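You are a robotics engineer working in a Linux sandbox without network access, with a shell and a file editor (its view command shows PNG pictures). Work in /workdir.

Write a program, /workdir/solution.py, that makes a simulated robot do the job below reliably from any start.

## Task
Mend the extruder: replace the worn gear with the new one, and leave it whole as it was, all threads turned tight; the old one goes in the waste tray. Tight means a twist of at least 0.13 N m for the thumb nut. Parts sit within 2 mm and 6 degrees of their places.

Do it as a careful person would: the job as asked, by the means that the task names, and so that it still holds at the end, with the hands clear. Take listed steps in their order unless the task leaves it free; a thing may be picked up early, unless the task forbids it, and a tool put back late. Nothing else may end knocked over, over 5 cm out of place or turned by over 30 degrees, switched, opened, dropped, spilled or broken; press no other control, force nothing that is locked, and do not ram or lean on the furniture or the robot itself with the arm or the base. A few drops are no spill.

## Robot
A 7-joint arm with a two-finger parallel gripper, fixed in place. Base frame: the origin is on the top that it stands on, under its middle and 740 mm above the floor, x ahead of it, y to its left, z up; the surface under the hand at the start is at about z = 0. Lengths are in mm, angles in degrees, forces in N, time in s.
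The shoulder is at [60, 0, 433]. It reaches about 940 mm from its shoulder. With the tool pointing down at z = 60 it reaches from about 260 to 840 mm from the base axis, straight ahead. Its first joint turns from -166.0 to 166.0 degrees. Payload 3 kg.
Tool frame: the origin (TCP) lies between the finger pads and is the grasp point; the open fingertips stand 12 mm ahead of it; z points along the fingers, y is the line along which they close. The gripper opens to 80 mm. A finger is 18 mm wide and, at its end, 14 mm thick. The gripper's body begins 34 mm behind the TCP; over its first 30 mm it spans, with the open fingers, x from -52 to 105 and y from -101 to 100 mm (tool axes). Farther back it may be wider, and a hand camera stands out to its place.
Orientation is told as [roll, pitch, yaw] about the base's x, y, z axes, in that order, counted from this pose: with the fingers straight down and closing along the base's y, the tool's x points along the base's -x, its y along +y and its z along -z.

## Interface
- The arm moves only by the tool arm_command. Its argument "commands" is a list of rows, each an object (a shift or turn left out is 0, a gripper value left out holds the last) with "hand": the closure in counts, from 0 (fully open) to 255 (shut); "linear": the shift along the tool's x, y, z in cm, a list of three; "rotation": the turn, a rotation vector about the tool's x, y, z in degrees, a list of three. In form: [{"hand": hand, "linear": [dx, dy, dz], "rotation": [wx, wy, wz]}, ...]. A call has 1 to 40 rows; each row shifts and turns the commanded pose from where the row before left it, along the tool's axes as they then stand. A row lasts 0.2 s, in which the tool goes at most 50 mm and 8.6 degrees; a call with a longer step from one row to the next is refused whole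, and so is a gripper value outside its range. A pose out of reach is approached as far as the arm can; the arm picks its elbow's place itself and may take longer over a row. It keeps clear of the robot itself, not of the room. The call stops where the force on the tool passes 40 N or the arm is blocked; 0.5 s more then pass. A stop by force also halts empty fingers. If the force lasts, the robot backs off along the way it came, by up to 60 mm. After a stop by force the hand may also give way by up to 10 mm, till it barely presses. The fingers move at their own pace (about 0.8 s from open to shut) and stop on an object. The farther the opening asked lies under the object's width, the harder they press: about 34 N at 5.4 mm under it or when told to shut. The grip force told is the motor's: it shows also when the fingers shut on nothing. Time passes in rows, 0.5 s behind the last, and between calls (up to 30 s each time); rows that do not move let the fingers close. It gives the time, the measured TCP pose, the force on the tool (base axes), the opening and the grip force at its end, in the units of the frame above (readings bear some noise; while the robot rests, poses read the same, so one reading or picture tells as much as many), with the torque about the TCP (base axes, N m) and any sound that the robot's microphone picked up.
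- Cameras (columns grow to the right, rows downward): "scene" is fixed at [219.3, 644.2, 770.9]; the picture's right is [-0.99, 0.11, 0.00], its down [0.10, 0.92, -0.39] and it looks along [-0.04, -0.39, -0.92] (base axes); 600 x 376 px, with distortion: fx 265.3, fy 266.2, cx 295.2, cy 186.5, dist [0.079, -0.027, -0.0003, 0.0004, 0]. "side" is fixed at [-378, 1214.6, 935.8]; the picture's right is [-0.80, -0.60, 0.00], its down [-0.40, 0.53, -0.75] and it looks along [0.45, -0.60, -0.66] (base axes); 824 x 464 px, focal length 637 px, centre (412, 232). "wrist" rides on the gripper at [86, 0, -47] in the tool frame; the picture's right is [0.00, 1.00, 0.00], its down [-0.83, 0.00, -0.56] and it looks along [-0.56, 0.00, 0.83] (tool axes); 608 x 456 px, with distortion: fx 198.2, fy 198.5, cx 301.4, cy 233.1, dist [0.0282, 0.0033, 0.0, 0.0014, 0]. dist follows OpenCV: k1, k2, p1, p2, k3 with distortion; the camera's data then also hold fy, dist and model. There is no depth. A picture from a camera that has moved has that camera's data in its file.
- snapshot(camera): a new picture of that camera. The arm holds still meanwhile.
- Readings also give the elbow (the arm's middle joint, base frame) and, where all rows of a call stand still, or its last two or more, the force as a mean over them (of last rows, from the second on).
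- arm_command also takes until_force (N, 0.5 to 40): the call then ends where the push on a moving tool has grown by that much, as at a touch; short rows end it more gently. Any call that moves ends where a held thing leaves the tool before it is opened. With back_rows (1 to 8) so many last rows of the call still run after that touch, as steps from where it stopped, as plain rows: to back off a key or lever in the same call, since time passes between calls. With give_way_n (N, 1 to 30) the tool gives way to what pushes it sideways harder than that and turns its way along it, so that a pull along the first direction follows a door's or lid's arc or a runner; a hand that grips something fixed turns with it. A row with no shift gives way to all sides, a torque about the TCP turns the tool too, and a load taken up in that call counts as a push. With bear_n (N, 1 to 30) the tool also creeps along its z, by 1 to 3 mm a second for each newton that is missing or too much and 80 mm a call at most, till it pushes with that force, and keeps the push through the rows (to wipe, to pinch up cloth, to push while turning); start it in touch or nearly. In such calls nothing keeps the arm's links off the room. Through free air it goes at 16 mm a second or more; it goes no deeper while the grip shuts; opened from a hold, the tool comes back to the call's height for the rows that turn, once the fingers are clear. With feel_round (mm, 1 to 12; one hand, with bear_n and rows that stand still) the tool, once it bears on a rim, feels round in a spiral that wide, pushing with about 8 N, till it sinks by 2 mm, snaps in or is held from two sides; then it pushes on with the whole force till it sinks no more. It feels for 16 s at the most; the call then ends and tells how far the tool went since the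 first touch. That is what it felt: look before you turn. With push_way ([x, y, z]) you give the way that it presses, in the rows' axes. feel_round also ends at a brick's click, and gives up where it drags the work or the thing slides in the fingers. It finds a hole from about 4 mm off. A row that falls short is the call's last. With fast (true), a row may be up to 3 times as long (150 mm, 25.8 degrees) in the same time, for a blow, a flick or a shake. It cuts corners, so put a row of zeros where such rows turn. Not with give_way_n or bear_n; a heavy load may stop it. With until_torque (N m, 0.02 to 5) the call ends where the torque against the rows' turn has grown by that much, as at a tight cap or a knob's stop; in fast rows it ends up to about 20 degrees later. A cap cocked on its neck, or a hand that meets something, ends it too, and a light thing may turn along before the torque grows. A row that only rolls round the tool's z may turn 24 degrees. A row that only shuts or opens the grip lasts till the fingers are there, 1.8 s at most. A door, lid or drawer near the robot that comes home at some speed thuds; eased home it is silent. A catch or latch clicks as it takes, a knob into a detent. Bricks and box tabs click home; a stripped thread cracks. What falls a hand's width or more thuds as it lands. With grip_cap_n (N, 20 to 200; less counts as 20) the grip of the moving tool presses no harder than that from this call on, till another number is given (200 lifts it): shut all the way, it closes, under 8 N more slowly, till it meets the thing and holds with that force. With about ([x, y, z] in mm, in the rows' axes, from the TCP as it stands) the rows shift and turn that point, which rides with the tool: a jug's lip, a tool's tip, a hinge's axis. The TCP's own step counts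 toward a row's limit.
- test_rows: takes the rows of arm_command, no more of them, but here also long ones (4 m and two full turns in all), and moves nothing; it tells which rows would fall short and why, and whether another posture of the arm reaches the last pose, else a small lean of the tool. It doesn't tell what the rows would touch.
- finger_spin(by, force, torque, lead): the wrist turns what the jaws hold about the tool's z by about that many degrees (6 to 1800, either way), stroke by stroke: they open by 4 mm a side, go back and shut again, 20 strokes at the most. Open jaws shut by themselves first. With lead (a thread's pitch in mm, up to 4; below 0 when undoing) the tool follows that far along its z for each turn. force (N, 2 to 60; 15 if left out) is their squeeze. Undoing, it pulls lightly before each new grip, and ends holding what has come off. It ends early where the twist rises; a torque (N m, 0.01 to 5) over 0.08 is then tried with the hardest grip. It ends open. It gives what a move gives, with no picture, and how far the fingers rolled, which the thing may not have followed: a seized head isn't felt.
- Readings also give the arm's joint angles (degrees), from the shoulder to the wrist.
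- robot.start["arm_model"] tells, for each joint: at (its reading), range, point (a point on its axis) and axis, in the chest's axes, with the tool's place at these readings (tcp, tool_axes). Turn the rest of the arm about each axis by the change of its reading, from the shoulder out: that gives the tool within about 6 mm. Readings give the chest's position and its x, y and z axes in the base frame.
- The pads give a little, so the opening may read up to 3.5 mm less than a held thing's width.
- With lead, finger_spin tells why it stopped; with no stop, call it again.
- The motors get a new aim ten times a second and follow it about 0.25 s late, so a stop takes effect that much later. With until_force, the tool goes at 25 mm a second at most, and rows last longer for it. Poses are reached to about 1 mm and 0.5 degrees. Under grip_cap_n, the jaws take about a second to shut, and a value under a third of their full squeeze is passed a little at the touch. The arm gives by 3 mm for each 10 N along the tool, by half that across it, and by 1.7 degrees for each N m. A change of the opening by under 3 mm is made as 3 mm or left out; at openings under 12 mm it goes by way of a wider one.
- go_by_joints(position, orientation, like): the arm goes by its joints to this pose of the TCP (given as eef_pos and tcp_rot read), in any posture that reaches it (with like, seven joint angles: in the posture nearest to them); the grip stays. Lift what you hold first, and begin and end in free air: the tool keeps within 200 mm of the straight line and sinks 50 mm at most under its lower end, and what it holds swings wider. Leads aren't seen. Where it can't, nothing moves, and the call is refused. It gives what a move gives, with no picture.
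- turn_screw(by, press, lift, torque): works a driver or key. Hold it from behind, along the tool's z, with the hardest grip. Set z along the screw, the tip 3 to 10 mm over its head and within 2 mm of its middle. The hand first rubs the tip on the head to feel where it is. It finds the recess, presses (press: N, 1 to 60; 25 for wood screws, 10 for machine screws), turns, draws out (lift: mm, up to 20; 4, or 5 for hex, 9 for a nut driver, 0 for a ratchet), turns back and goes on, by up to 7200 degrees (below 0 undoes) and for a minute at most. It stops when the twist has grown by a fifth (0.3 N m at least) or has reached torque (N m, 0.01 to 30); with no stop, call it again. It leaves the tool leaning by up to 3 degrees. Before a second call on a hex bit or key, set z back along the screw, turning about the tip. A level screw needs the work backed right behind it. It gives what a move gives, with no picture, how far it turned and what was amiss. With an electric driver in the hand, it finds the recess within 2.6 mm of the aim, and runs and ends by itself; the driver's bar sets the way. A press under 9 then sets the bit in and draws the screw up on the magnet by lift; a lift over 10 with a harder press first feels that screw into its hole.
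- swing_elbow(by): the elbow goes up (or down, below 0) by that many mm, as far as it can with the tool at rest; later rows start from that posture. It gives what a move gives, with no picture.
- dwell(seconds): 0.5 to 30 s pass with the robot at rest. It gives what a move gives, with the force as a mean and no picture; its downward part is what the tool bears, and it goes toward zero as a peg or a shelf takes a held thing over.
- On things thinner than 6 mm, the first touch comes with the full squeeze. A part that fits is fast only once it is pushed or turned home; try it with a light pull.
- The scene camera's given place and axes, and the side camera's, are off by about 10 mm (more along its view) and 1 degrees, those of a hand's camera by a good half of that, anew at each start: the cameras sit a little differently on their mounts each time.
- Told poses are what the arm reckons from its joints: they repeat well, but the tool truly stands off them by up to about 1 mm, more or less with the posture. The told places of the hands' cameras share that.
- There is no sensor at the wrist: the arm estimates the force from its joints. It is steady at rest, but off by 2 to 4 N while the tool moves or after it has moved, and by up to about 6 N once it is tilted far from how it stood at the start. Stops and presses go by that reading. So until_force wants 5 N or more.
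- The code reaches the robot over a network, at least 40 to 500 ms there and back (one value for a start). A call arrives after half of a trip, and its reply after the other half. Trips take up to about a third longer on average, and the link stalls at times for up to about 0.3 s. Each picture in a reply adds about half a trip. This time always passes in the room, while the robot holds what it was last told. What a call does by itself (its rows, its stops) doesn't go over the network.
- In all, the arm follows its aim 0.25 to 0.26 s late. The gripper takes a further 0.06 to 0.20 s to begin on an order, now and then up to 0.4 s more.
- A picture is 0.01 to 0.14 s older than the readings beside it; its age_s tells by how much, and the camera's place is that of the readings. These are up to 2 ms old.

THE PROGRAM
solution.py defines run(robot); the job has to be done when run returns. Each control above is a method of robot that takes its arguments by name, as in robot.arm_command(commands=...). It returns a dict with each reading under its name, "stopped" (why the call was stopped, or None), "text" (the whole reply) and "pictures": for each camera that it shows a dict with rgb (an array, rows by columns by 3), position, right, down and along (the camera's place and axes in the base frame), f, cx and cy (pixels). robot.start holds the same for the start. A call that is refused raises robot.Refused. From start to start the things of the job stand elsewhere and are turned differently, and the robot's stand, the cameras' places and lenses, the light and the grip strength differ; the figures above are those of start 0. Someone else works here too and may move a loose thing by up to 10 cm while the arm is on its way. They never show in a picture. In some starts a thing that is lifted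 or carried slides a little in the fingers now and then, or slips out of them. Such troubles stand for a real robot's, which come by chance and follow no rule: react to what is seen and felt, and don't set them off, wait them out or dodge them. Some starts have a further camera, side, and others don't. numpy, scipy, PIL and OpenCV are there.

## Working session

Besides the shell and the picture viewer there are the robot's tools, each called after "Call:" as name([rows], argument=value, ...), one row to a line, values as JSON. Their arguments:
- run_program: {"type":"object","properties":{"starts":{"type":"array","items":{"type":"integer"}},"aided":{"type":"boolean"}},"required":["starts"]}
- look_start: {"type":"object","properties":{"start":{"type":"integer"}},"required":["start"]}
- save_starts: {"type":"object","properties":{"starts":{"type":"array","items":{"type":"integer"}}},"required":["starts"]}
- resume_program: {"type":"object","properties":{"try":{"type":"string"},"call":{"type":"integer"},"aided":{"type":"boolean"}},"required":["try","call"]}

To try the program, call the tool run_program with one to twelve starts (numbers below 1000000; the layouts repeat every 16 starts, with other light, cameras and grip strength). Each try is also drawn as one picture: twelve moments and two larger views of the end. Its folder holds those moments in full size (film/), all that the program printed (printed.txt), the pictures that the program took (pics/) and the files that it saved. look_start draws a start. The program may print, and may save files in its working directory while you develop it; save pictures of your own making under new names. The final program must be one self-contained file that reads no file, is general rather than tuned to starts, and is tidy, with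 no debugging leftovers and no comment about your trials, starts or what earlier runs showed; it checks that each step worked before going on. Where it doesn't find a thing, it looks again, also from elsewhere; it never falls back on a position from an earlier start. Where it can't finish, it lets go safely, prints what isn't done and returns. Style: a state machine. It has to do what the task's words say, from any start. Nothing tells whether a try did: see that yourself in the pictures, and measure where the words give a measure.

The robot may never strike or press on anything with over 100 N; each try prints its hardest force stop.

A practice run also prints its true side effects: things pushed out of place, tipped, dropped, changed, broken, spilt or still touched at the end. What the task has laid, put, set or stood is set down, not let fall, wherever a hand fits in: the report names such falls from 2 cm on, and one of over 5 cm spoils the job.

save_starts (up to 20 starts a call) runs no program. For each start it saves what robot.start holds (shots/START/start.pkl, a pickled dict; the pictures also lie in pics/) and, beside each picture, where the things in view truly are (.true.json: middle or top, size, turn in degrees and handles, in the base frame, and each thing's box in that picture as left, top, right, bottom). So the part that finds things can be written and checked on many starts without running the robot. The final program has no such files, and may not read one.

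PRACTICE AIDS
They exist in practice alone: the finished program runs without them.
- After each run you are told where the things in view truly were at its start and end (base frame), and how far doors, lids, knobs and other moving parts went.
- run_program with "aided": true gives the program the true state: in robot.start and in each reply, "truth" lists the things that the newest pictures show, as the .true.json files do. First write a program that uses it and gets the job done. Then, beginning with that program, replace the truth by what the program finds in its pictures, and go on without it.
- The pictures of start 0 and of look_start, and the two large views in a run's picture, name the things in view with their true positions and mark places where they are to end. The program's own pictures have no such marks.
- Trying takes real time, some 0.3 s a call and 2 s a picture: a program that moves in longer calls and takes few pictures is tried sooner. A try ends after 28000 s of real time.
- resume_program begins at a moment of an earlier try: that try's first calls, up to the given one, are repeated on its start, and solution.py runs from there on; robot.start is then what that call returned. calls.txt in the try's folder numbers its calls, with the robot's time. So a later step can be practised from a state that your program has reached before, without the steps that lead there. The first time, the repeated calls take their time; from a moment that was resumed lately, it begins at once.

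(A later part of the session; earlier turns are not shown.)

```bash
cd /workdir; cat src/55_planning.py src/60_job.py
```

```text
# ---------------------------------------------------------------- planning the hand's poses

MOST_LEAN = 64.0
FINGER_ROOM = 22.0      # how much wider than a part the fingers open round it
NARROW_ROOM = 9.0       # the same where there is little room
STROKE = 55.0           # how far the fingers go when they push a part along


def turns_round(yaw):
    """Headings all round, the nearest to a yaw first."""
    return yaw + np.array(sorted(range(-180, 180, 15), key=abs))


def grasps(part, usual_yaw):
    """The ways to take a lying part across its waist: how awkward each is, and the tool's pose."""
    kind, waist = part.kind, part.waist
    spins, slides = ((0, 180), (0, -30, 30, -60, 60)) if kind is COVER else (range(0, 360, 15), (0,))
    starts = [(slide, part.pose @ shift(slide, 0, (waist.foot + waist.top) / 2) @ turn(z=spin) @ DOWN)
              for spin in spins for slide in slides]
    for pitch, roll in itertools.product(range(-180, 180, 3), (0, -14, 14)):
        # A wheel that is to be stood on its teeth is held nearer to the rim that will be on top.
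        aside = math.copysign(8, pitch) if kind.toothed and abs(pitch) > 115 else 0
        pitched = shift(-aside) @ turn(y=pitch) @ turn(x=roll)
        unturned = abs(pitch - np.clip(pitch, -26, 60))
        for slide, start in starts:
            centred = start @ pitched
            if centred[2, 2] > -math.cos(math.radians(MOST_LEAN)):
                continue
            up = centred[2, :3] * [1, 0, 1] / length(centred[2, ::2][:2])
            half = (waist.top - waist.foot) / 2 * abs(part.pose[:3, 2] @ centred[:3, :3] @ up)
            effort = (unturned + 20 * (pitch != 0) + abs(pitch) / 10 + 2 * abs(roll) + abs(slide) / 3
                      + abs(wrap(heading(centred) - usual_yaw)) / 30)
            for shallow, tips in ((0, min(TIP_ROOM - half, half - 7)), (15, half - 4.5)):
                yield effort + shallow, centred @ shift(*up * (tips + tip_depth(up)))


def grasp_poses(room, part):
    """Poses of the tool, with openings, at which the hand has room to take a lying part and draw it out; the best first."""
    kind, obstacles = part.kind, room.obstacles(without=part)
    usual_yaw = heading(part.pose if kind in (KNOB, COVER) else room.extruder) + 180
    hemmed_in = min(separation([kind.block(part.pose)], obstacles), 0) - 1
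    ranked = []
    for effort, tool in grasps(part, usual_yaw):
        ranked += [(effort + extra, margin, tool) for extra, margin in ((0, 12), (10, 6), (25, 2.5))]
    for _, margin, tool in sorted(ranked, key=lambda entry: entry[0]):
        body = body_blocks(tool)
        if not suits_arm(tool) or min(block.foot for block in body) < 2.5 or separation(body, obstacles) < margin:
            continue
        drawn_out = [kind.block(shift(*-way * tool[:3, 2]) @ part.pose) for way in (15, 30, 45)]
        for opening in part.waist.width + np.array([FINGER_ROOM, NARROW_ROOM]):
            if room.clearance(finger_blocks(tool, opening), without=part) > 0.3 and separation(drawn_out, obstacles) > hemmed_in:
                yield tool, opening
                break


def nudges(room, part):
    """Ways to move a hemmed-in part toward the open with shut fingers, behind it or on top of it; the best first.

    Each is a pose of the tool, how far to press down from there, and the stroke that follows.
    """
    kind, obstacles = part.kind, room.obstacles(without=part)
    middle = place(part.pose @ kind.middle)
    corners = np.vstack([apply(part.pose, shape.corners) for shape in kind.solid()]) - middle
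    top = np.array([0, 0, corners[:, 2].max()])

    def freedom(way):
        return separation([kind.block(shift(*way * STROKE) @ part.pose)], [block for block in obstacles if block.top > 15])

    for way in sorted(ring(1, 0, count=12), key=freedom, reverse=True):
        along = [shift(*way * STROKE * share) for share in (0.25, 0.5, 0.75, 1)]
        if freedom(way) < freedom(0 * way) + 10 or separation([kind.core(step @ part.pose) for step in along], obstacles) < 0:
            continue
        behind = way * ((corners @ way).min() - 18)
        spots = [(behind - [0, 0, 3], 0), (behind + top - [0, 0, 5], 0), (top + [0, 0, 3], 10)]
        for (spot, press), pitch, roll, yaw in itertools.product(spots, (0, 20, -20, 40, 55), (0, -14, 14), range(0, 360, 30)):
            tool = pointing_down(middle + spot, heading(room.extruder) + yaw) @ turn(y=pitch) @ turn(x=roll) @ shift(z=-TIP)
            tool = shift(z=(middle + spot)[2] - min(block.foot for block in finger_blocks(tool, 0))) @ tool
            hand = hand_blocks(tool, 0)
            if (suits_arm(tool) and room.clearance(hand, without=part) > 2.5 and separation(hand, [kind.core(part.pose)]) > 3
                    and room.clearance([block.moved(step) for block in hand for step in along], without=part) > 2.5):
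                yield tool, press, way * STROKE


def stance(part):
    """The tool's pose, over a place on a floor, for setting the held part down as nearly upright as the hand allows."""
    kind, axis = part.kind, part.grip[:3, 2]
    pitch = math.degrees(math.atan2(axis[0], -axis[2]))
    for short in range(int(abs(pitch)) + 1):
        tool = inverse(part.grip) @ turn(y=-math.copysign(short, pitch))
        pose = tool @ part.grip
        tool = shift(*-place(pose @ kind.middle)[:2], -kind.lowest(pose)) @ tool
        lift = max(0.3 - min(block.foot for block in finger_blocks(tool, part.waist.width)), 0)
        may_topple_back = kind.toothed and 65 < short < 90
        if tilt(tool @ DOWN) <= MOST_LEAN and not may_topple_back and min(block.foot for block in moved(GRIPPER, tool)) + lift > 2:
            break
    return shift(z=lift) @ tool


def parking_places(room, part):
    """Poses on the free table in front of the extruder at which the held part can be set down; the best first."""
    kind, held, obstacles = part.kind, stance(part), room.obstacles()
    yaws = (0, 180) if kind is COVER else turns_round(0 if kind is KNOB else 180 - heading(held))
    spots = sorted(itertools.product(range(-260, 261, 20), (-195, -230, -270)), key=lambda spot: abs(spot[0]) - 5 * spot[1])
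    for margin, (x, y) in itertools.product((45, 25), spots):
        if separation([kind.block(level(room.extruder) @ shift(x, y))], obstacles) < margin:
            continue
        for yaw in yaws:
            pose = level(room.extruder) @ upright((x, y, 0), yaw)
            hand = hand_blocks(pose @ held, part.waist.width + FINGER_ROOM)
            if suits_arm(pose @ held) and min(block.foot for block in hand) > 0 and separation(hand, obstacles) > 13:
                yield pose


def tray_poses(room, part):
    """Poses of the tool for setting the worn gear in the tray, leaning outward if that is far away; the best first."""
    outward = azimuth(place(room.tray) - SHOULDER)
    inward = np.clip(apply(turn(z=outward - heading(room.tray)), (-30, 0, 0))[:2], (-22, -12), (22, 12))
    for lean, pull in ((0, 0), (0, 0.7), (10, 1), (16, 1), (22, 1), (30, 1)):
        foot = apply(room.tray, (*inward * pull, TRAY_FLOOR.top + 25 * math.sin(math.radians(lean))))
        leaning = turn(z=outward) @ turn(y=-lean) @ turn(z=-outward)
        for yaw in turns_round(heading(room.extruder) + 180 - heading(inverse(part.grip))):
            tool = shift(*foot) @ leaning @ turn(z=yaw) @ inverse(part.grip)
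            if (suits_arm(shift(*apply(turn(z=outward), (8, 0, -5))) @ tool) and room.clearance(body_blocks(tool)) > 12
                    and room.clearance(finger_blocks(tool, part.waist.width + NARROW_ROOM)) > 1):
                yield tool


def seated_pose(room, part):
    """The tool's pose, in the extruder's frame, at which the held part sits in its place."""
    poses = [part.seat @ turn(z=spin) @ inverse(part.grip) for spin in np.arange(0, 360, part.kind.period or 15)]
    if part.kind is KNOB and suits_arm(room.extruder @ poses[0]):
        return poses[0]
    return min(poses, key=lambda pose: abs(wrap(heading(pose) - 180)))


def viewpoints(room, point):
    """Poses of the tool from which the hand camera sees a point from all sides."""
    outward = (point - SHOULDER) * [1, 1, 0]
    point = point + outward * (np.clip(length(outward), 280, 740) / length(outward) - 1)
    for yaw in azimuth(outward) - WRIST_MIDDLE + np.array([-135, -45, 45, 135]):
        tools = (pointing_down(point + [0, 0, height], yaw) for height in range(80, 300, 20))
        yield from itertools.islice((tool for tool in tools if room.clearance(hand_blocks(tool)) > 20), 1)


# ---------------------------------------------------------------- moving about, looking and holding

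TRAVEL_Z = 150.0
UNWIND_Z = 280.0
OVERVIEW_Z = 330.0
TOUCH = 7.0             # N, the push that counts as a touch
STANDOFF = 45.0         # from where the hand goes in along its fingers

# Places of the tool (x, y, z, yaw) in the extruder's frame.
OVERVIEW = (0, -40, OVERVIEW_Z, 90)
LOOKOUTS = [(0, -50, 200, 90), (0, -30, 200, 270), (0, -170, 220, 180), OVERVIEW, (-190, -60, 220, 180),
            (190, -90, 220, 180), (0, -200, OVERVIEW_Z, 90), (190, 20, OVERVIEW_Z, 180), (-170, 20, OVERVIEW_Z, 180)]


class Worker:
    """The skills that the steps of the job are made of."""

    def __init__(self, robot):
        self.arm, self.room = Arm(robot), Room()
        self.aims = []         # the poses planned in the present step
        self.misses = []       # those of steps that went wrong

    @property
    def work_yaw(self):
        """The fingers close across the cover, and the camera looks along it from the knob's end."""
        return heading(self.room.extruder) + 180

    # ---- moving

    def confirm_hold(self):
        part = self.room.held
        if part and not self.arm.holds(part):
            part.where, part.pose = Where.LOST, level(self.arm.tool @ part.grip)
            raise Setback(f"the {part.kind.name} slipped out of the fingers")

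    def attempt(self, goal, **options):
        """Moves toward a pose. Returns why the arm was stopped on the way, or None."""
        stopped = self.arm.go(goal, **options)
        self.confirm_hold()
        if self.arm.fell_short and not alike(self.arm.tool, goal, 9, 4):
            raise OutOfReach("the arm does not reach that far")
        return stopped

    def move(self, goal, **options):
        stopped = self.attempt(goal, **options)
        if stopped:
            raise Setback(f"the arm was stopped: {stopped}")

    def feel(self, goal, step, force=TOUCH):
        """Moves gently; returns whether something was met on the way."""
        return bool(self.attempt(goal, step=step, until_force=force))

    def follow(self, corners, opening=None):
        for corner in corners:
            if not alike(self.arm.tool, corner, 3, 2):
                sinking = place(corner)[2] < min(place(self.arm.tool)[2], TRAVEL_Z) - 5
                widen = opening if place(self.arm.tool)[2] > TRAVEL_Z - 5 else None
                self.move(corner, opening=widen, until_force=15 if sinking else None)
        if opening is not None and abs(self.arm.opening - opening) > 3:
            self.arm.set_fingers(opening)

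    def rise(self, height):
        self.follow(ascent(self.arm.tool, height))

    def way_is_clear(self, start, goal):
        part, tools = self.room.held, self.arm.path(start, goal, 25, 15)
        load = [part.kind.block(tool @ part.grip) for tool in tools if part]
        return self.room.clearance(load + [block for tool in tools for block in hand_blocks(tool)]) > 10

    def route(self, goal):
        """The corners of the way to a pose in free air: up, across at a height that clears everything, and down."""
        start = self.arm.tool
        if alike(lifted(start, OVERVIEW_Z), lifted(goal, OVERVIEW_Z), 12, 10):
            return [goal]
        lowest = max(TRAVEL_Z, min(place(start)[2], place(goal)[2]))
        for height in np.append(np.arange(lowest, OVERVIEW_Z, 30), OVERVIEW_Z):
            up, down = ascent(start, height), ascent(goal, height)[::-1]
            if self.way_is_clear(up[-1], down[0]):
                break
        return up + down + [goal]

    def unwind(self, *onward):
        """Straightens a forearm that is wound up, high over the table, and goes on by the joints to over other poses."""
        if not self.arm.wound_up:
            return
        for corner in ascent(self.arm.tool, TRAVEL_Z):
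            self.arm.go(corner)
        here = place(self.arm.tool)
        for pose in (pointing_down(here, azimuth(here - SHOULDER) - WRIST_MIDDLE), *onward):
            stopped = self.arm.go_afresh(ascent(pose, UNWIND_Z)[-1])
            self.confirm_hold()
            if stopped:
                raise Setback(f"the arm was stopped: {stopped}")

    def travel(self, goal, opening=None):
        self.unwind(goal)
        try:
            self.follow(self.route(goal), opening)
        except OutOfReach:
            self.unwind(goal)
            self.follow(self.route(goal), opening)

    def can_reach(self, tool):
        """Whether the arm can go in to a pose along its fingers, by the way that it would take."""
        self.unwind()
        return self.arm.reaches(self.route(tool @ shift(z=-STANDOFF)) + [tool])

    def descend(self, goal):
        """Goes in along the fingers in two legs, the second taking out the first one's error."""
        for short in (5, 0):
            if self.feel(goal @ shift(z=-short), step=5, force=10):
                raise Setback("the hand met something on its way down")

    def first_in_reach(self, options, tool_of):
        """The first of some planned options that has not gone wrong before and that the arm can really take, or None."""
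        fresh = (option for option in options if not any(alike(tool_of(option), tool, 15, 25) for tool in self.misses))
        for option in itertools.islice(fresh, 40):
            if self.can_reach(tool_of(option)):
                self.aims.append(tool_of(option))
                return option
        return None

    def lookout_pose(self, lookout):
        return self.room.extruder @ pointing_down(lookout[:3], lookout[3])

    def look_from(self, lookout):
        self.travel(self.lookout_pose(lookout))
        return self.arm.look()

    # ---- keeping track of things

    def track_extruder(self, view):
        """Updates the extruder's pose from a picture; returns whether it was found."""
        room = self.room
        shapes, hiders = room.extruder_shapes(), room.held_shapes(view)
        pose, score = fit([view], shapes, level(room.extruder), (4, 4, 0.5, 0, 0, 2), hiders=hiders)
        if score < SURE_FIT:
            yaws = heading(room.extruder) + np.arange(-60, 61, 10)
            guess, _ = search(view, BODY_MARKS, [Marks(box((-50, 0, 50), (0,), (70,)), "teal")], yaws, 12)
            pose, score = best_of([(pose, score), fit([view], shapes, guess, (15, 15, 0.5, 0, 0, 6), (16, 8, 4, 2), hiders)])
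        note("track", pose, score)
        if score >= GOOD_FIT:
            room.extruder = pose
        return score >= GOOD_FIT

    def track_tray(self, view):
        pose, score = find_tray(view, self.room.hiders(view))
        note("tray", pose, score)
        if score >= GOOD_FIT:
            self.room.tray = pose
        return score >= GOOD_FIT

    def track_leaflet(self, view):
        pose, score = find_leaflet(view)
        if score > 0.7:
            self.room.leaflet = pose

    def look_for(self, seen, name):
        """Looks at the workplace from one place after another till seen(view) holds."""
        for lookout in LOOKOUTS:
            if not self.can_reach(self.lookout_pose(lookout)):
                continue
            view = self.look_from(lookout)
            self.track_extruder(view)
            if self.room.leaflet is None:
                self.track_leaflet(view)
            if seen(view):
                return
        raise Setback(f"the {name} was not found")

    def hover_over_extruder(self, goal, opening=None):
        """Brings the tool to a pose given in the extruder's frame, and returns the picture taken there."""
        for _ in range(4):
            expected = self.room.extruder
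            self.travel(expected @ goal, opening)
            view = self.arm.look()
            if not self.track_extruder(view):
                self.look_for(self.track_extruder, "extruder")
            elif apart(expected @ goal, self.room.extruder @ goal) < 6:
                return view
        raise Setback("the extruder does not stay in its place")

    def rise_seen(self, part, view):
        """How high over its seat a picture shows a part on its pin or stud; None if it is not there."""
        kind, seat = part.kind, self.room.extruder @ part.seat
        hiders = self.room.hiders(view, over=place(seat)[2] + kind.size[2] / 2, without=part)
        slack = (0.3, 0.3, 3, 0, 0, 6 if kind.toothed else 0)
        found = [fit_part(view, kind, shift(z=rise) @ seat, slack, hiders) for rise in np.arange(0, kind.entry + 1, 4)]
        found = [(place(pose)[2] - place(seat)[2], score) for pose, score in found]
        rise, score = best_of((rise, score - abs(rise - part.rise) / 100) for rise, score in found if -4 < rise < kind.entry + 3)
        note(f"    on axis {kind.name} {found and rise if score else None} {score:.2f}")
        return max(rise, 0.0) if score >= GOOD_FIT else None

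    def spot(self, part, view):
        """Updates the pose of a part that stands on the table from a picture; returns whether it was found."""
        found = find_standing(view, part.kind, self.room.work_area, self.room.hiders(view, without=part))
        pose, score = best_of((pose, score / (1 + apart(pose, part.pose) / 1000)) for pose, score in found)
        note("spot " + part.kind.name, pose, score)
        if score:
            turned = wrap(heading(pose) - heading(part.pose), min(part.kind.period, 180)) if part.kind.period else 0
            part.pose = upright(place(pose), heading(part.pose) + turned)
        return bool(score)

    def examine(self, part, rough):
        """Looks from all sides at what may be a lost part, to learn whether it is and just how it lies."""
        room, kind, views = self.room, part.kind, []
        for tool in viewpoints(room, place(rough)):
            if self.can_reach(tool):
                self.travel(tool, opening=80)
                views.append(self.arm.look())
        pose, score = room.find_fallen(part, views, lambda standing: apart(standing, rough) < 20 + kind.size[0] / 2)
        note(f"examined {kind.name} tilt {tilt(pose):.0f} local {apply(inverse(room.extruder), place(pose @ kind.middle))}", pose @ kind.middle, score)
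        if score < GOOD_FIT:
            return
        if part is room.worn and TRAY_FLOOR.moved(room.tray).bears(pose @ kind.middle, 0):
            part.where = Where.TRAY
        elif tilt(pose) < 8 and place(pose)[2] < 3 and separation([kind.block(pose)], moved(BODY_BLOCKS, room.extruder)) > 15:
            part.pose, part.where = level(pose), Where.PARKED
        else:
            part.pose, part.where = pose, Where.FALLEN

    # ---- holding

    def close_on(self, part, pose):
        """Shuts the fingers on a part that stands at a pose, and notes how it lies between them."""
        self.arm.set_fingers(0)
        if not self.arm.holds(part):
            raise Setback(f"the fingers did not close on the {part.kind.name}")
        grip = inverse(self.arm.tool) @ pose
        part.grip, part.where, part.regrip = shift(y=-grip[1, 3]) @ grip, Where.HAND, False
        note("grip " + part.kind.name, part.grip, 1)

    def check_grip(self, view):
        """Sees whether the held part has slid or rolled between the fingers."""
        part = self.room.held
        pose, score = best_of(fit_part(view, part.kind, shift(z=-sag) @ view.tool @ part.grip, part.kind.play)
                              for sag in (0, 3, 6))
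        note("held " + part.kind.name, inverse(view.tool) @ pose, score)
        if score >= GOOD_FIT:
            part.grip = inverse(view.tool) @ pose

    def set_down(self, goal):
        """Lowers the held part, which is to stand when the tool is at goal, till it touches."""
        if self.feel(shift(z=13) @ goal, step=5):
            raise Setback(f"the {self.room.held.kind.name} met something on its way down")
        self.feel(shift(z=-8) @ goal, step=1)

    def let_go(self, part, where, room=FINGER_ROOM):
        part.pose, part.where = level(self.arm.tool @ part.grip), where
        self.arm.set_fingers(part.waist.width + room)

    def draw_off(self, part):
        """Lifts the held part off its pin or stud, but does not force it."""
        start = self.arm.tool
        if self.feel(shift(z=max(part.kind.entry - part.rise, 0) + 6) @ start, step=3, force=25 if part.kind is KNOB else 12):
            self.feel(start, step=3)
            self.let_go(part, Where.LOOSE)
            raise Setback(f"the {part.kind.name} is stuck")
        part.rise = 0.0
        self.rise(TRAVEL_Z)
```

```bash
cd /workdir; cat src/70_steps.py
```

```text
# ---------------------------------------------------------------- the state machine

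class State(Enum):
    SURVEY = auto()
    CHOOSE = auto()
    SEEK = auto()
    TAKE_HOLD = auto()
    UNSCREW = auto()
    LIFT_OFF = auto()
    PARK = auto()
    DISCARD = auto()
    PICK_UP = auto()
    NUDGE = auto()
    LINE_UP = auto()
    PUSH_HOME = auto()
    SCREW_ON = auto()
    TIGHTEN = auto()
    INSPECT = auto()
    RECOVER = auto()
    GIVE_UP = auto()
    END = auto()


MOST_SETBACKS = 6       # in one step with one part
MOST_VISITS = 16        # to one step with one part
HOME = 1.5              # mm over its seat at which a part counts as seated
NUT_STARTED = 8.5       # mm over its seat at which a nut has found its stud
NUT_MISSED = 2.5        # mm over its seat; a nut that sinks lower has not met its thread
TIGHT = 0.2             # N m; the 0.13 that is asked for, and the reading's noise
TIGHT_ENOUGH = 0.28
SURVEY_PLACES = [OVERVIEW, (0, 0, 210, 90), (0, 0, 160, 90), (0, 0, 160, 270), (60, 0, 160, 180), (0, 0, 160, 180)]


class Job(Worker):
    """Each state is a method of its name that does one step with self.part and returns the next state."""

    def __init__(self, robot):
        super().__init__(robot)
        self.part = None
        self.surveyed = False
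        self.visits, self.setbacks = Counter(), Counter()

    def run(self):
        state = State.SURVEY
        while state is not State.END:
            step = state, self.part
            note(f"== {state.name} {self.part.kind.name if self.part else ''}")
            self.aims = []
            self.visits[step] += state is not State.CHOOSE
            try:
                state = self.give_up() if self.visits[step] > MOST_VISITS else getattr(self, state.name.lower())()
            except (Setback, self.arm.robot.Refused) as setback:
                print(f"{state.name}: {setback}")
                note(f"!! {setback}")
                self.setbacks[step] += 1
                self.misses += self.aims
                state = State.RECOVER if self.setbacks[step] < MOST_SETBACKS else State.GIVE_UP

    # ---- getting to know the workplace

    def first_sight(self):
        """The extruder's rough pose: from the pictures at the start, or else from a look round."""
        arm = self.arm
        views = [View(picture, told_camera(picture), arm.tool if name == "wrist" else None)
                 for name, picture in arm.robot.start["pictures"].items() if not self.setbacks]
        self.rise(OVERVIEW_Z)
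        for bearing in (60, 20, 100, -20, -60, None):
            pose, score = best_of(find_whole_extruder(view) for view in views)
            if score > 0.65:
                return pose
            if bearing is not None:
                self.move(shift(*SHOULDER[:2]) @ turn(z=bearing) @ pointing_down((400, 0, OVERVIEW_Z), 0))
                views = [arm.look(), arm.look("scene")]
        raise Setback("the extruder was not found")

    def survey(self):
        """Looks at the extruder from several sides, which also shows how the hand camera really sits."""
        arm, room = self.arm, self.room
        arm.mount = arm.told_mount
        room.extruder = self.first_sight()
        shapes, views = room.extruder_shapes(), []
        for lookout in SURVEY_PLACES:
            views.append(self.look_from(lookout))
            guess, _ = find_whole_extruder(views[-1])
            sighting, _ = fit(views[-1:], shapes, guess, (15, 15, 15, 2, 2, 6), (16, 8, 4, 2))
            mount, pose = calibrate(views, shapes, [room.extruder] * (len(views) - 1) + [sighting], arm.told_mount)
            if min(agreement([view], shapes, pose) for view in views) < GOOD_FIT:
                raise Setback("the pictures do not agree on where the extruder is")
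            arm.mount, room.extruder = mount, pose
            self.track_leaflet(views[0])
        note("calibrated", room.extruder, [round(agreement([view], shapes, room.extruder), 2) for view in views])
        if not self.track_tray(views[0]):
            self.look_for(self.track_tray, "waste tray")
        if any(self.spot(room.new, view) for view in views):
            room.new.where = Where.PARKED
        self.surveyed = True
        return State.CHOOSE

    def due_part(self):
        """The part whose turn it is: off from the knob down, then on again in the leaflet's order."""
        room = self.room
        for part in room.parts:
            if part.where in (Where.LOST, Where.FALLEN):
                return part
        if room.worn.mounted:
            return next(part for part in room.parts if part.mounted)
        if room.worn.where is not Where.TRAY:
            return room.worn
        return next((part for part in (room.new, room.cover, *room.nuts, room.knob) if part.where is not Where.SEAT), None)

    def choose(self):
        room, due = self.room, self.due_part()
        self.part = part = room.held or due
        if part is None:
            return State.INSPECT
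        if part.where is Where.LOST:
            return State.SEEK
        if part.where is not Where.HAND:
            return State.PICK_UP if part.lying else State.TAKE_HOLD
        if part.regrip or (part is not due and part is not room.worn):
            return State.PARK
        return State.DISCARD if part is room.worn else State.LINE_UP

    def seek(self):
        """Finds a part wherever and however it lies; one that fell may also be on its pin or stud."""
        part, room, tried = self.part, self.room, []

        def seen(view):
            rise = self.rise_seen(part, view) if apart(part.pose, room.extruder @ part.seat) < 60 else None
            if rise is not None:
                part.where, part.rise = Where.LOOSE, rise
                return True
            pose, score = room.find_fallen(part, [view], lambda standing: all(apart(standing, other) > 25 for other in tried))
            note("glimpse", pose, score)
            if score:
                tried.append(pose @ part.kind.middle)
                self.examine(part, tried[-1])
            return part.where is not Where.LOST

        if not seen(self.arm.look()):
            self.look_for(seen, part.kind.name)
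        return State.CHOOSE

    # ---- taking apart

    def take_hold(self):
        """Brings the open fingers round a mounted part; all but a nut are then gripped."""
        part, room = self.part, self.room
        part.waist = part.kind.waists[0]
        view = self.hover_over_extruder(pointing_down((*place(part.seat)[:2], TRAVEL_Z), 180), part.waist.width + FINGER_ROOM)
        rise = self.rise_seen(part, view)
        if part.where is Where.LOOSE:
            if rise is None:
                part.where, part.pose = Where.LOST, room.extruder @ part.seat
                raise Setback(f"the {part.kind.name} is not where it was left")
            part.rise = rise
        pose = room.pose_of(part)
        self.descend(pointing_down(place(pose) + [0, 0, part.kind.grip_height], self.work_yaw))
        if part.kind is NUT:
            return State.UNSCREW if room.worn.mounted else State.SCREW_ON
        self.close_on(part, pose)
        return State.LIFT_OFF if room.worn.mounted or part is room.worn else State.PUSH_HOME

    def centre_on_nut(self, nut):
        """With the fingers open round a nut: sees how high it stands, and sets the tool on its axis."""
        view = self.arm.look()
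        if not self.track_extruder(view):
            raise Setback("the extruder was not found")
        rise = self.rise_seen(nut, view)
        nut.rise = nut.rise if rise is None else rise
        grip = place(self.room.pose_of(nut)) + [0, 0, NUT.grip_height]
        self.move(pointing_down(grip, heading(self.arm.tool)), until_force=15)

    def spin(self, nut, degrees, **options):
        """Turns a nut along its thread of 1 mm pitch. Returns why that stopped early, or None."""
        nut.where = Where.LOOSE
        squeeze = 60 if self.setbacks[State.UNSCREW, nut] else 30
        stopped = self.arm.call("finger_spin", by=degrees, lead=math.copysign(1, degrees), force=squeeze, **options)
        nut.rise = max(nut.rise - self.arm.reply.get("fingers rolled", 0) / 360, 0)
        return stopped

    def unscrew(self):
        nut = self.part
        for _ in range(5):
            self.spin(nut, -900)
            if self.arm.holds(nut):
                self.close_on(nut, shift(z=-NUT.grip_height) @ upright(place(self.arm.tool)))
                return State.LIFT_OFF
            self.centre_on_nut(nut)
        raise Setback("the thumb nut does not come off")

    def lift_off(self):
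        self.draw_off(self.part)
        return State.CHOOSE

    def park(self):
        """Sets the held part on the free table; one that is held askew is turned as far toward upright as may be."""
        part = self.part
        held = stance(part)
        spot = self.first_in_reach(parking_places(self.room, part), lambda pose: pose @ held)
        if spot is None:
            raise Setback(f"there is no free place for the {part.kind.name}")
        self.travel(shift(z=50) @ spot @ held)
        if not part.regrip:
            self.check_grip(self.arm.look())
        note(f"    stance lean {tilt(stance(part) @ DOWN):.0f} part {tilt(stance(part) @ part.grip):.0f} z {place(stance(part))[2]:.1f}")
        self.set_down(spot @ stance(part))
        self.let_go(part, Where.LOST if part.regrip else Where.PARKED)
        self.rise(70)
        if part.lying and not self.spot(part, self.arm.look()):
            part.where = Where.LOST
        return State.CHOOSE

    def discard(self):
        part, room = self.part, self.room

        def tray_pose():
            tool = self.first_in_reach(tray_poses(room, part), lambda tool: tool)
            if tool is None:
                raise Setback("the waste tray is out of reach")
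            return tool

        expected = room.tray
        self.travel(shift(z=70) @ tray_pose())
        view = self.arm.look()
        self.check_grip(view)
        if not self.track_tray(view):
            self.look_for(self.track_tray, "waste tray")
            return State.DISCARD
        if apart(expected, room.tray) > 10:
            return State.DISCARD
        goal = tray_pose()
        self.travel(shift(z=70) @ goal)
        self.set_down(goal)
        self.let_go(part, Where.LOST, room=NARROW_ROOM)
        self.rise(110)
        if self.shows_worn_gear_in_tray(self.arm.look()):
            part.where = Where.TRAY
        return State.CHOOSE

    def shows_worn_gear_in_tray(self, view):
        if not self.track_tray(view):
            return False
        floor = apply(self.room.tray, box(np.arange(-54, 55, 3), np.arange(-45, 46, 3), (15,)))
        area = 9 * float(view.share(floor[view.shows(floor)], "beige").sum())
        note(f"    beige in tray {area:.0f}")
        return area > 600

    # ---- putting together

    def pick_up(self):
        part, kind = self.part, self.part.kind
        expected, parked = part.pose, part.where is Where.PARKED
        part.waist = kind.waists[0 if tilt(part.pose) < 45 else -1]
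        grasp = self.first_in_reach(grasp_poses(self.room, part), lambda option: option[0])
        if grasp is None:
            return State.NUDGE
        goal, opening = grasp
        self.travel(goal @ shift(z=-STANDOFF), opening)
        part.where = Where.LOST
        if parked and not self.spot(part, self.arm.look()):
            return State.CHOOSE
        if apart(expected, part.pose) > 8:
            part.where = Where.LOST if kind is COVER else Where.PARKED
            return State.CHOOSE
        goal = part.pose @ inverse(expected) @ goal
        self.descend(goal)
        self.close_on(part, part.pose)
        part.regrip = not parked or tilt(DOWN @ part.grip) > 2 or length(place(part.grip) - [0, 0, kind.grip_height]) > 2.5
        if part.regrip and self.feel(goal @ shift(z=-STANDOFF), step=4, force=12):
            self.feel(goal, step=4)
            self.let_go(part, Where.LOST, room=NARROW_ROOM)
            raise Setback(f"the {kind.name} is caught")
        return State.CHOOSE

    def nudge(self):
        """Pushes or draws a part out of a corner in which the fingers cannot take it."""
        part = self.part
        nudge = self.first_in_reach(nudges(self.room, part), lambda option: option[0])
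        part.where = Where.LOST
        if nudge is None:
            raise Setback(f"there is no room for the hand at the {part.kind.name}")
        tool, press, stroke = nudge
        note(f"    nudge press {press} lean {tilt(tool @ DOWN):.0f} at {apply(inverse(self.room.extruder), place(tool))} by {self.room.extruder[:3, :3].T @ stroke}")
        self.travel(tool @ shift(z=-STANDOFF), opening=0)
        if not self.feel(tool, step=3) and press:
            self.feel(shift(z=-press) @ tool, step=1)
        self.feel(shift(*stroke) @ self.arm.tool, step=3, force=15)
        self.move(self.arm.tool @ shift(z=-STANDOFF))
        self.rise(TRAVEL_Z)
        self.arm.set_fingers(80)
        return State.CHOOSE

    def line_up(self):
        """Brings the held part to just over its pin or stud, and corrects that by what is seen there."""
        part, room = self.part, self.room
        goal = seated_pose(room, part)
        aside = -50 if part.kind is COVER else 0
        self.check_grip(self.hover_over_extruder(shift(y=aside, z=TRAVEL_Z - place(goal)[2]) @ goal))
        goal = room.extruder @ seated_pose(room, part)
        self.travel(shift(z=TRAVEL_Z - place(goal)[2]) @ goal)
        self.descend(shift(z=part.kind.entry + 6) @ goal)
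        view = self.arm.look()
        if not self.track_extruder(view) or apart(goal, room.extruder @ seated_pose(room, part)) > 6:
            raise Setback("the extruder was moved")
        self.check_grip(view)
        self.feel(shift(z=part.kind.entry + 2) @ room.extruder @ seated_pose(room, part), step=2)
        return State.PUSH_HOME

    def push_home(self):
        arm, part, kind = self.arm, self.part, self.part.kind
        entered = NUT_STARTED if kind is NUT else HOME

        def rise():
            part.rise = max(place(arm.tool @ part.grip)[2] - place(self.room.extruder @ part.seat)[2], 0)
            note(f"    rise {part.rise:.1f}")
            return part.rise

        def push(force=TOUCH):
            self.feel(shift(z=-rise() - 0.4 * force) @ arm.tool, step=1.5, force=force)

        push()
        if rise() > entered:
            self.check_grip(arm.look())
        if rise() > entered:
            arm.run_rows(rest(3), bear_n=10, feel_round=4)
            self.confirm_hold()
        for twist_by in (5, -10, 12) if kind.toothed else ():
            if HOME < rise() < 16:
                self.feel(shift(z=3) @ arm.tool, step=1.5)
                self.feel(arm.tool @ turn(z=twist_by), step=1.5)
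                push()
        if kind is KNOB and rise() < kind.entry - 1:
            push(24)
            if rise() > HOME / 2:
                push(34)
        if rise() > entered or (kind is NUT and part.rise < NUT_MISSED):
            self.draw_off(part)
            part.regrip = True
            raise Setback(f"the {kind.name} did not go on")
        if kind is NUT:
            return State.SCREW_ON
        self.let_go(part, Where.LOOSE)
        self.rise(TRAVEL_Z)
        return self.confirm_seat(part)

    def confirm_seat(self, part):
        view = self.arm.look()
        rise = self.rise_seen(part, view) if self.track_extruder(view) else None
        if rise is None or rise > HOME:
            raise Setback(f"the {part.kind.name} is not seen in its seat")
        part.where, part.rise = Where.SEAT, 0.0
        return State.CHOOSE

    def screw_on(self):
        nut = self.part
        for _ in range(6):
            stopped = self.spin(nut, 900, torque=TIGHT)
            self.centre_on_nut(nut)
            if stopped and nut.rise < HOME:
                return State.TIGHTEN
        raise Setback("the thumb nut does not go down its thread")

    def tighten(self):
        """Turns on with the hardest grip, and reads the twist against that of the empty hand."""
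        arm, nut = self.arm, self.part

        def roll():
            arm.run_rows([{"rotation": [0, 0, 2]} for _ in range(2)])
            return arm.reply["torque"][2]

        self.move(pointing_down(place(arm.tool), self.work_yaw + 40), until_force=15)
        self.centre_on_nut(nut)
        idle = np.mean([roll() for _ in range(4)])
        arm.set_fingers(0)
        twists = [0.0, 0.0]
        while arm.holds(nut) and len(twists) < 15 and (len(twists) < 6 or sorted(twists)[-2] < TIGHT_ENOUGH):
            twists.append(roll() - idle)
        note(f"    twist {np.round(twists, 2)}")
        arm.set_fingers(nut.waist.width + 14)
        if max(twists) < TIGHT:
            raise Setback("the thumb nut is not tight yet")
        nut.where, nut.rise = Where.SEAT, 0.0
        self.rise(TRAVEL_Z)
        return State.CHOOSE

    def inspect(self):
        """Sees that all is in its place, and takes the hand away."""
        room = self.room
        unseen = [room.knob, *room.nuts, room.cover]
        for x, y, yaw in ((0, 0, 180), (-50, 0, 180), (50, 0, 180), (0, 0, 90)):
            if unseen:
                view = self.hover_over_extruder(pointing_down((x, y, TRAVEL_Z), yaw), opening=80)
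                rises = [self.rise_seen(part, view) for part in unseen]
                unseen = [part for part, rise in zip(unseen, rises) if rise is None or rise > HOME]
        if not self.shows_worn_gear_in_tray(self.look_from(OVERVIEW)):
            room.worn.where = Where.LOST
            return State.CHOOSE
        for part in unseen:
            print(f"Not confirmed: the {part.kind.name} in its seat.")
        print("The new gear is in, the extruder is together again and the worn gear is in the waste tray.")
        return State.END

    # ---- when something goes wrong

    def recover(self):
        if self.part and not self.room.held and self.arm.opening < self.part.waist.width + NARROW_ROOM - 3:
            self.arm.set_fingers(self.part.waist.width + NARROW_ROOM)
        self.unwind()
        self.rise(TRAVEL_Z)
        return State.CHOOSE if self.surveyed else State.SURVEY

    def give_up(self):
        """Puts down what is held, takes the hand away and tells what is left to do."""
        room = self.room
        self.part = room.held or self.part
        for step in (self.recover, self.put_away, lambda: self.rise(OVERVIEW_Z)):
            try:
                step()
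            except (Setback, self.arm.robot.Refused) as setback:
                print(f"GIVE_UP: {setback}")
        for part in room.parts:
            if part.where is not (Where.TRAY if part is room.worn else Where.SEAT):
                print(f"Not done: the {part.kind.name} is not {'in the waste tray' if part is room.worn else 'fitted'}.")
        return State.END

    def put_away(self):
        if self.room.held:
            self.park()


def run(robot):
    Job(robot).run()
```

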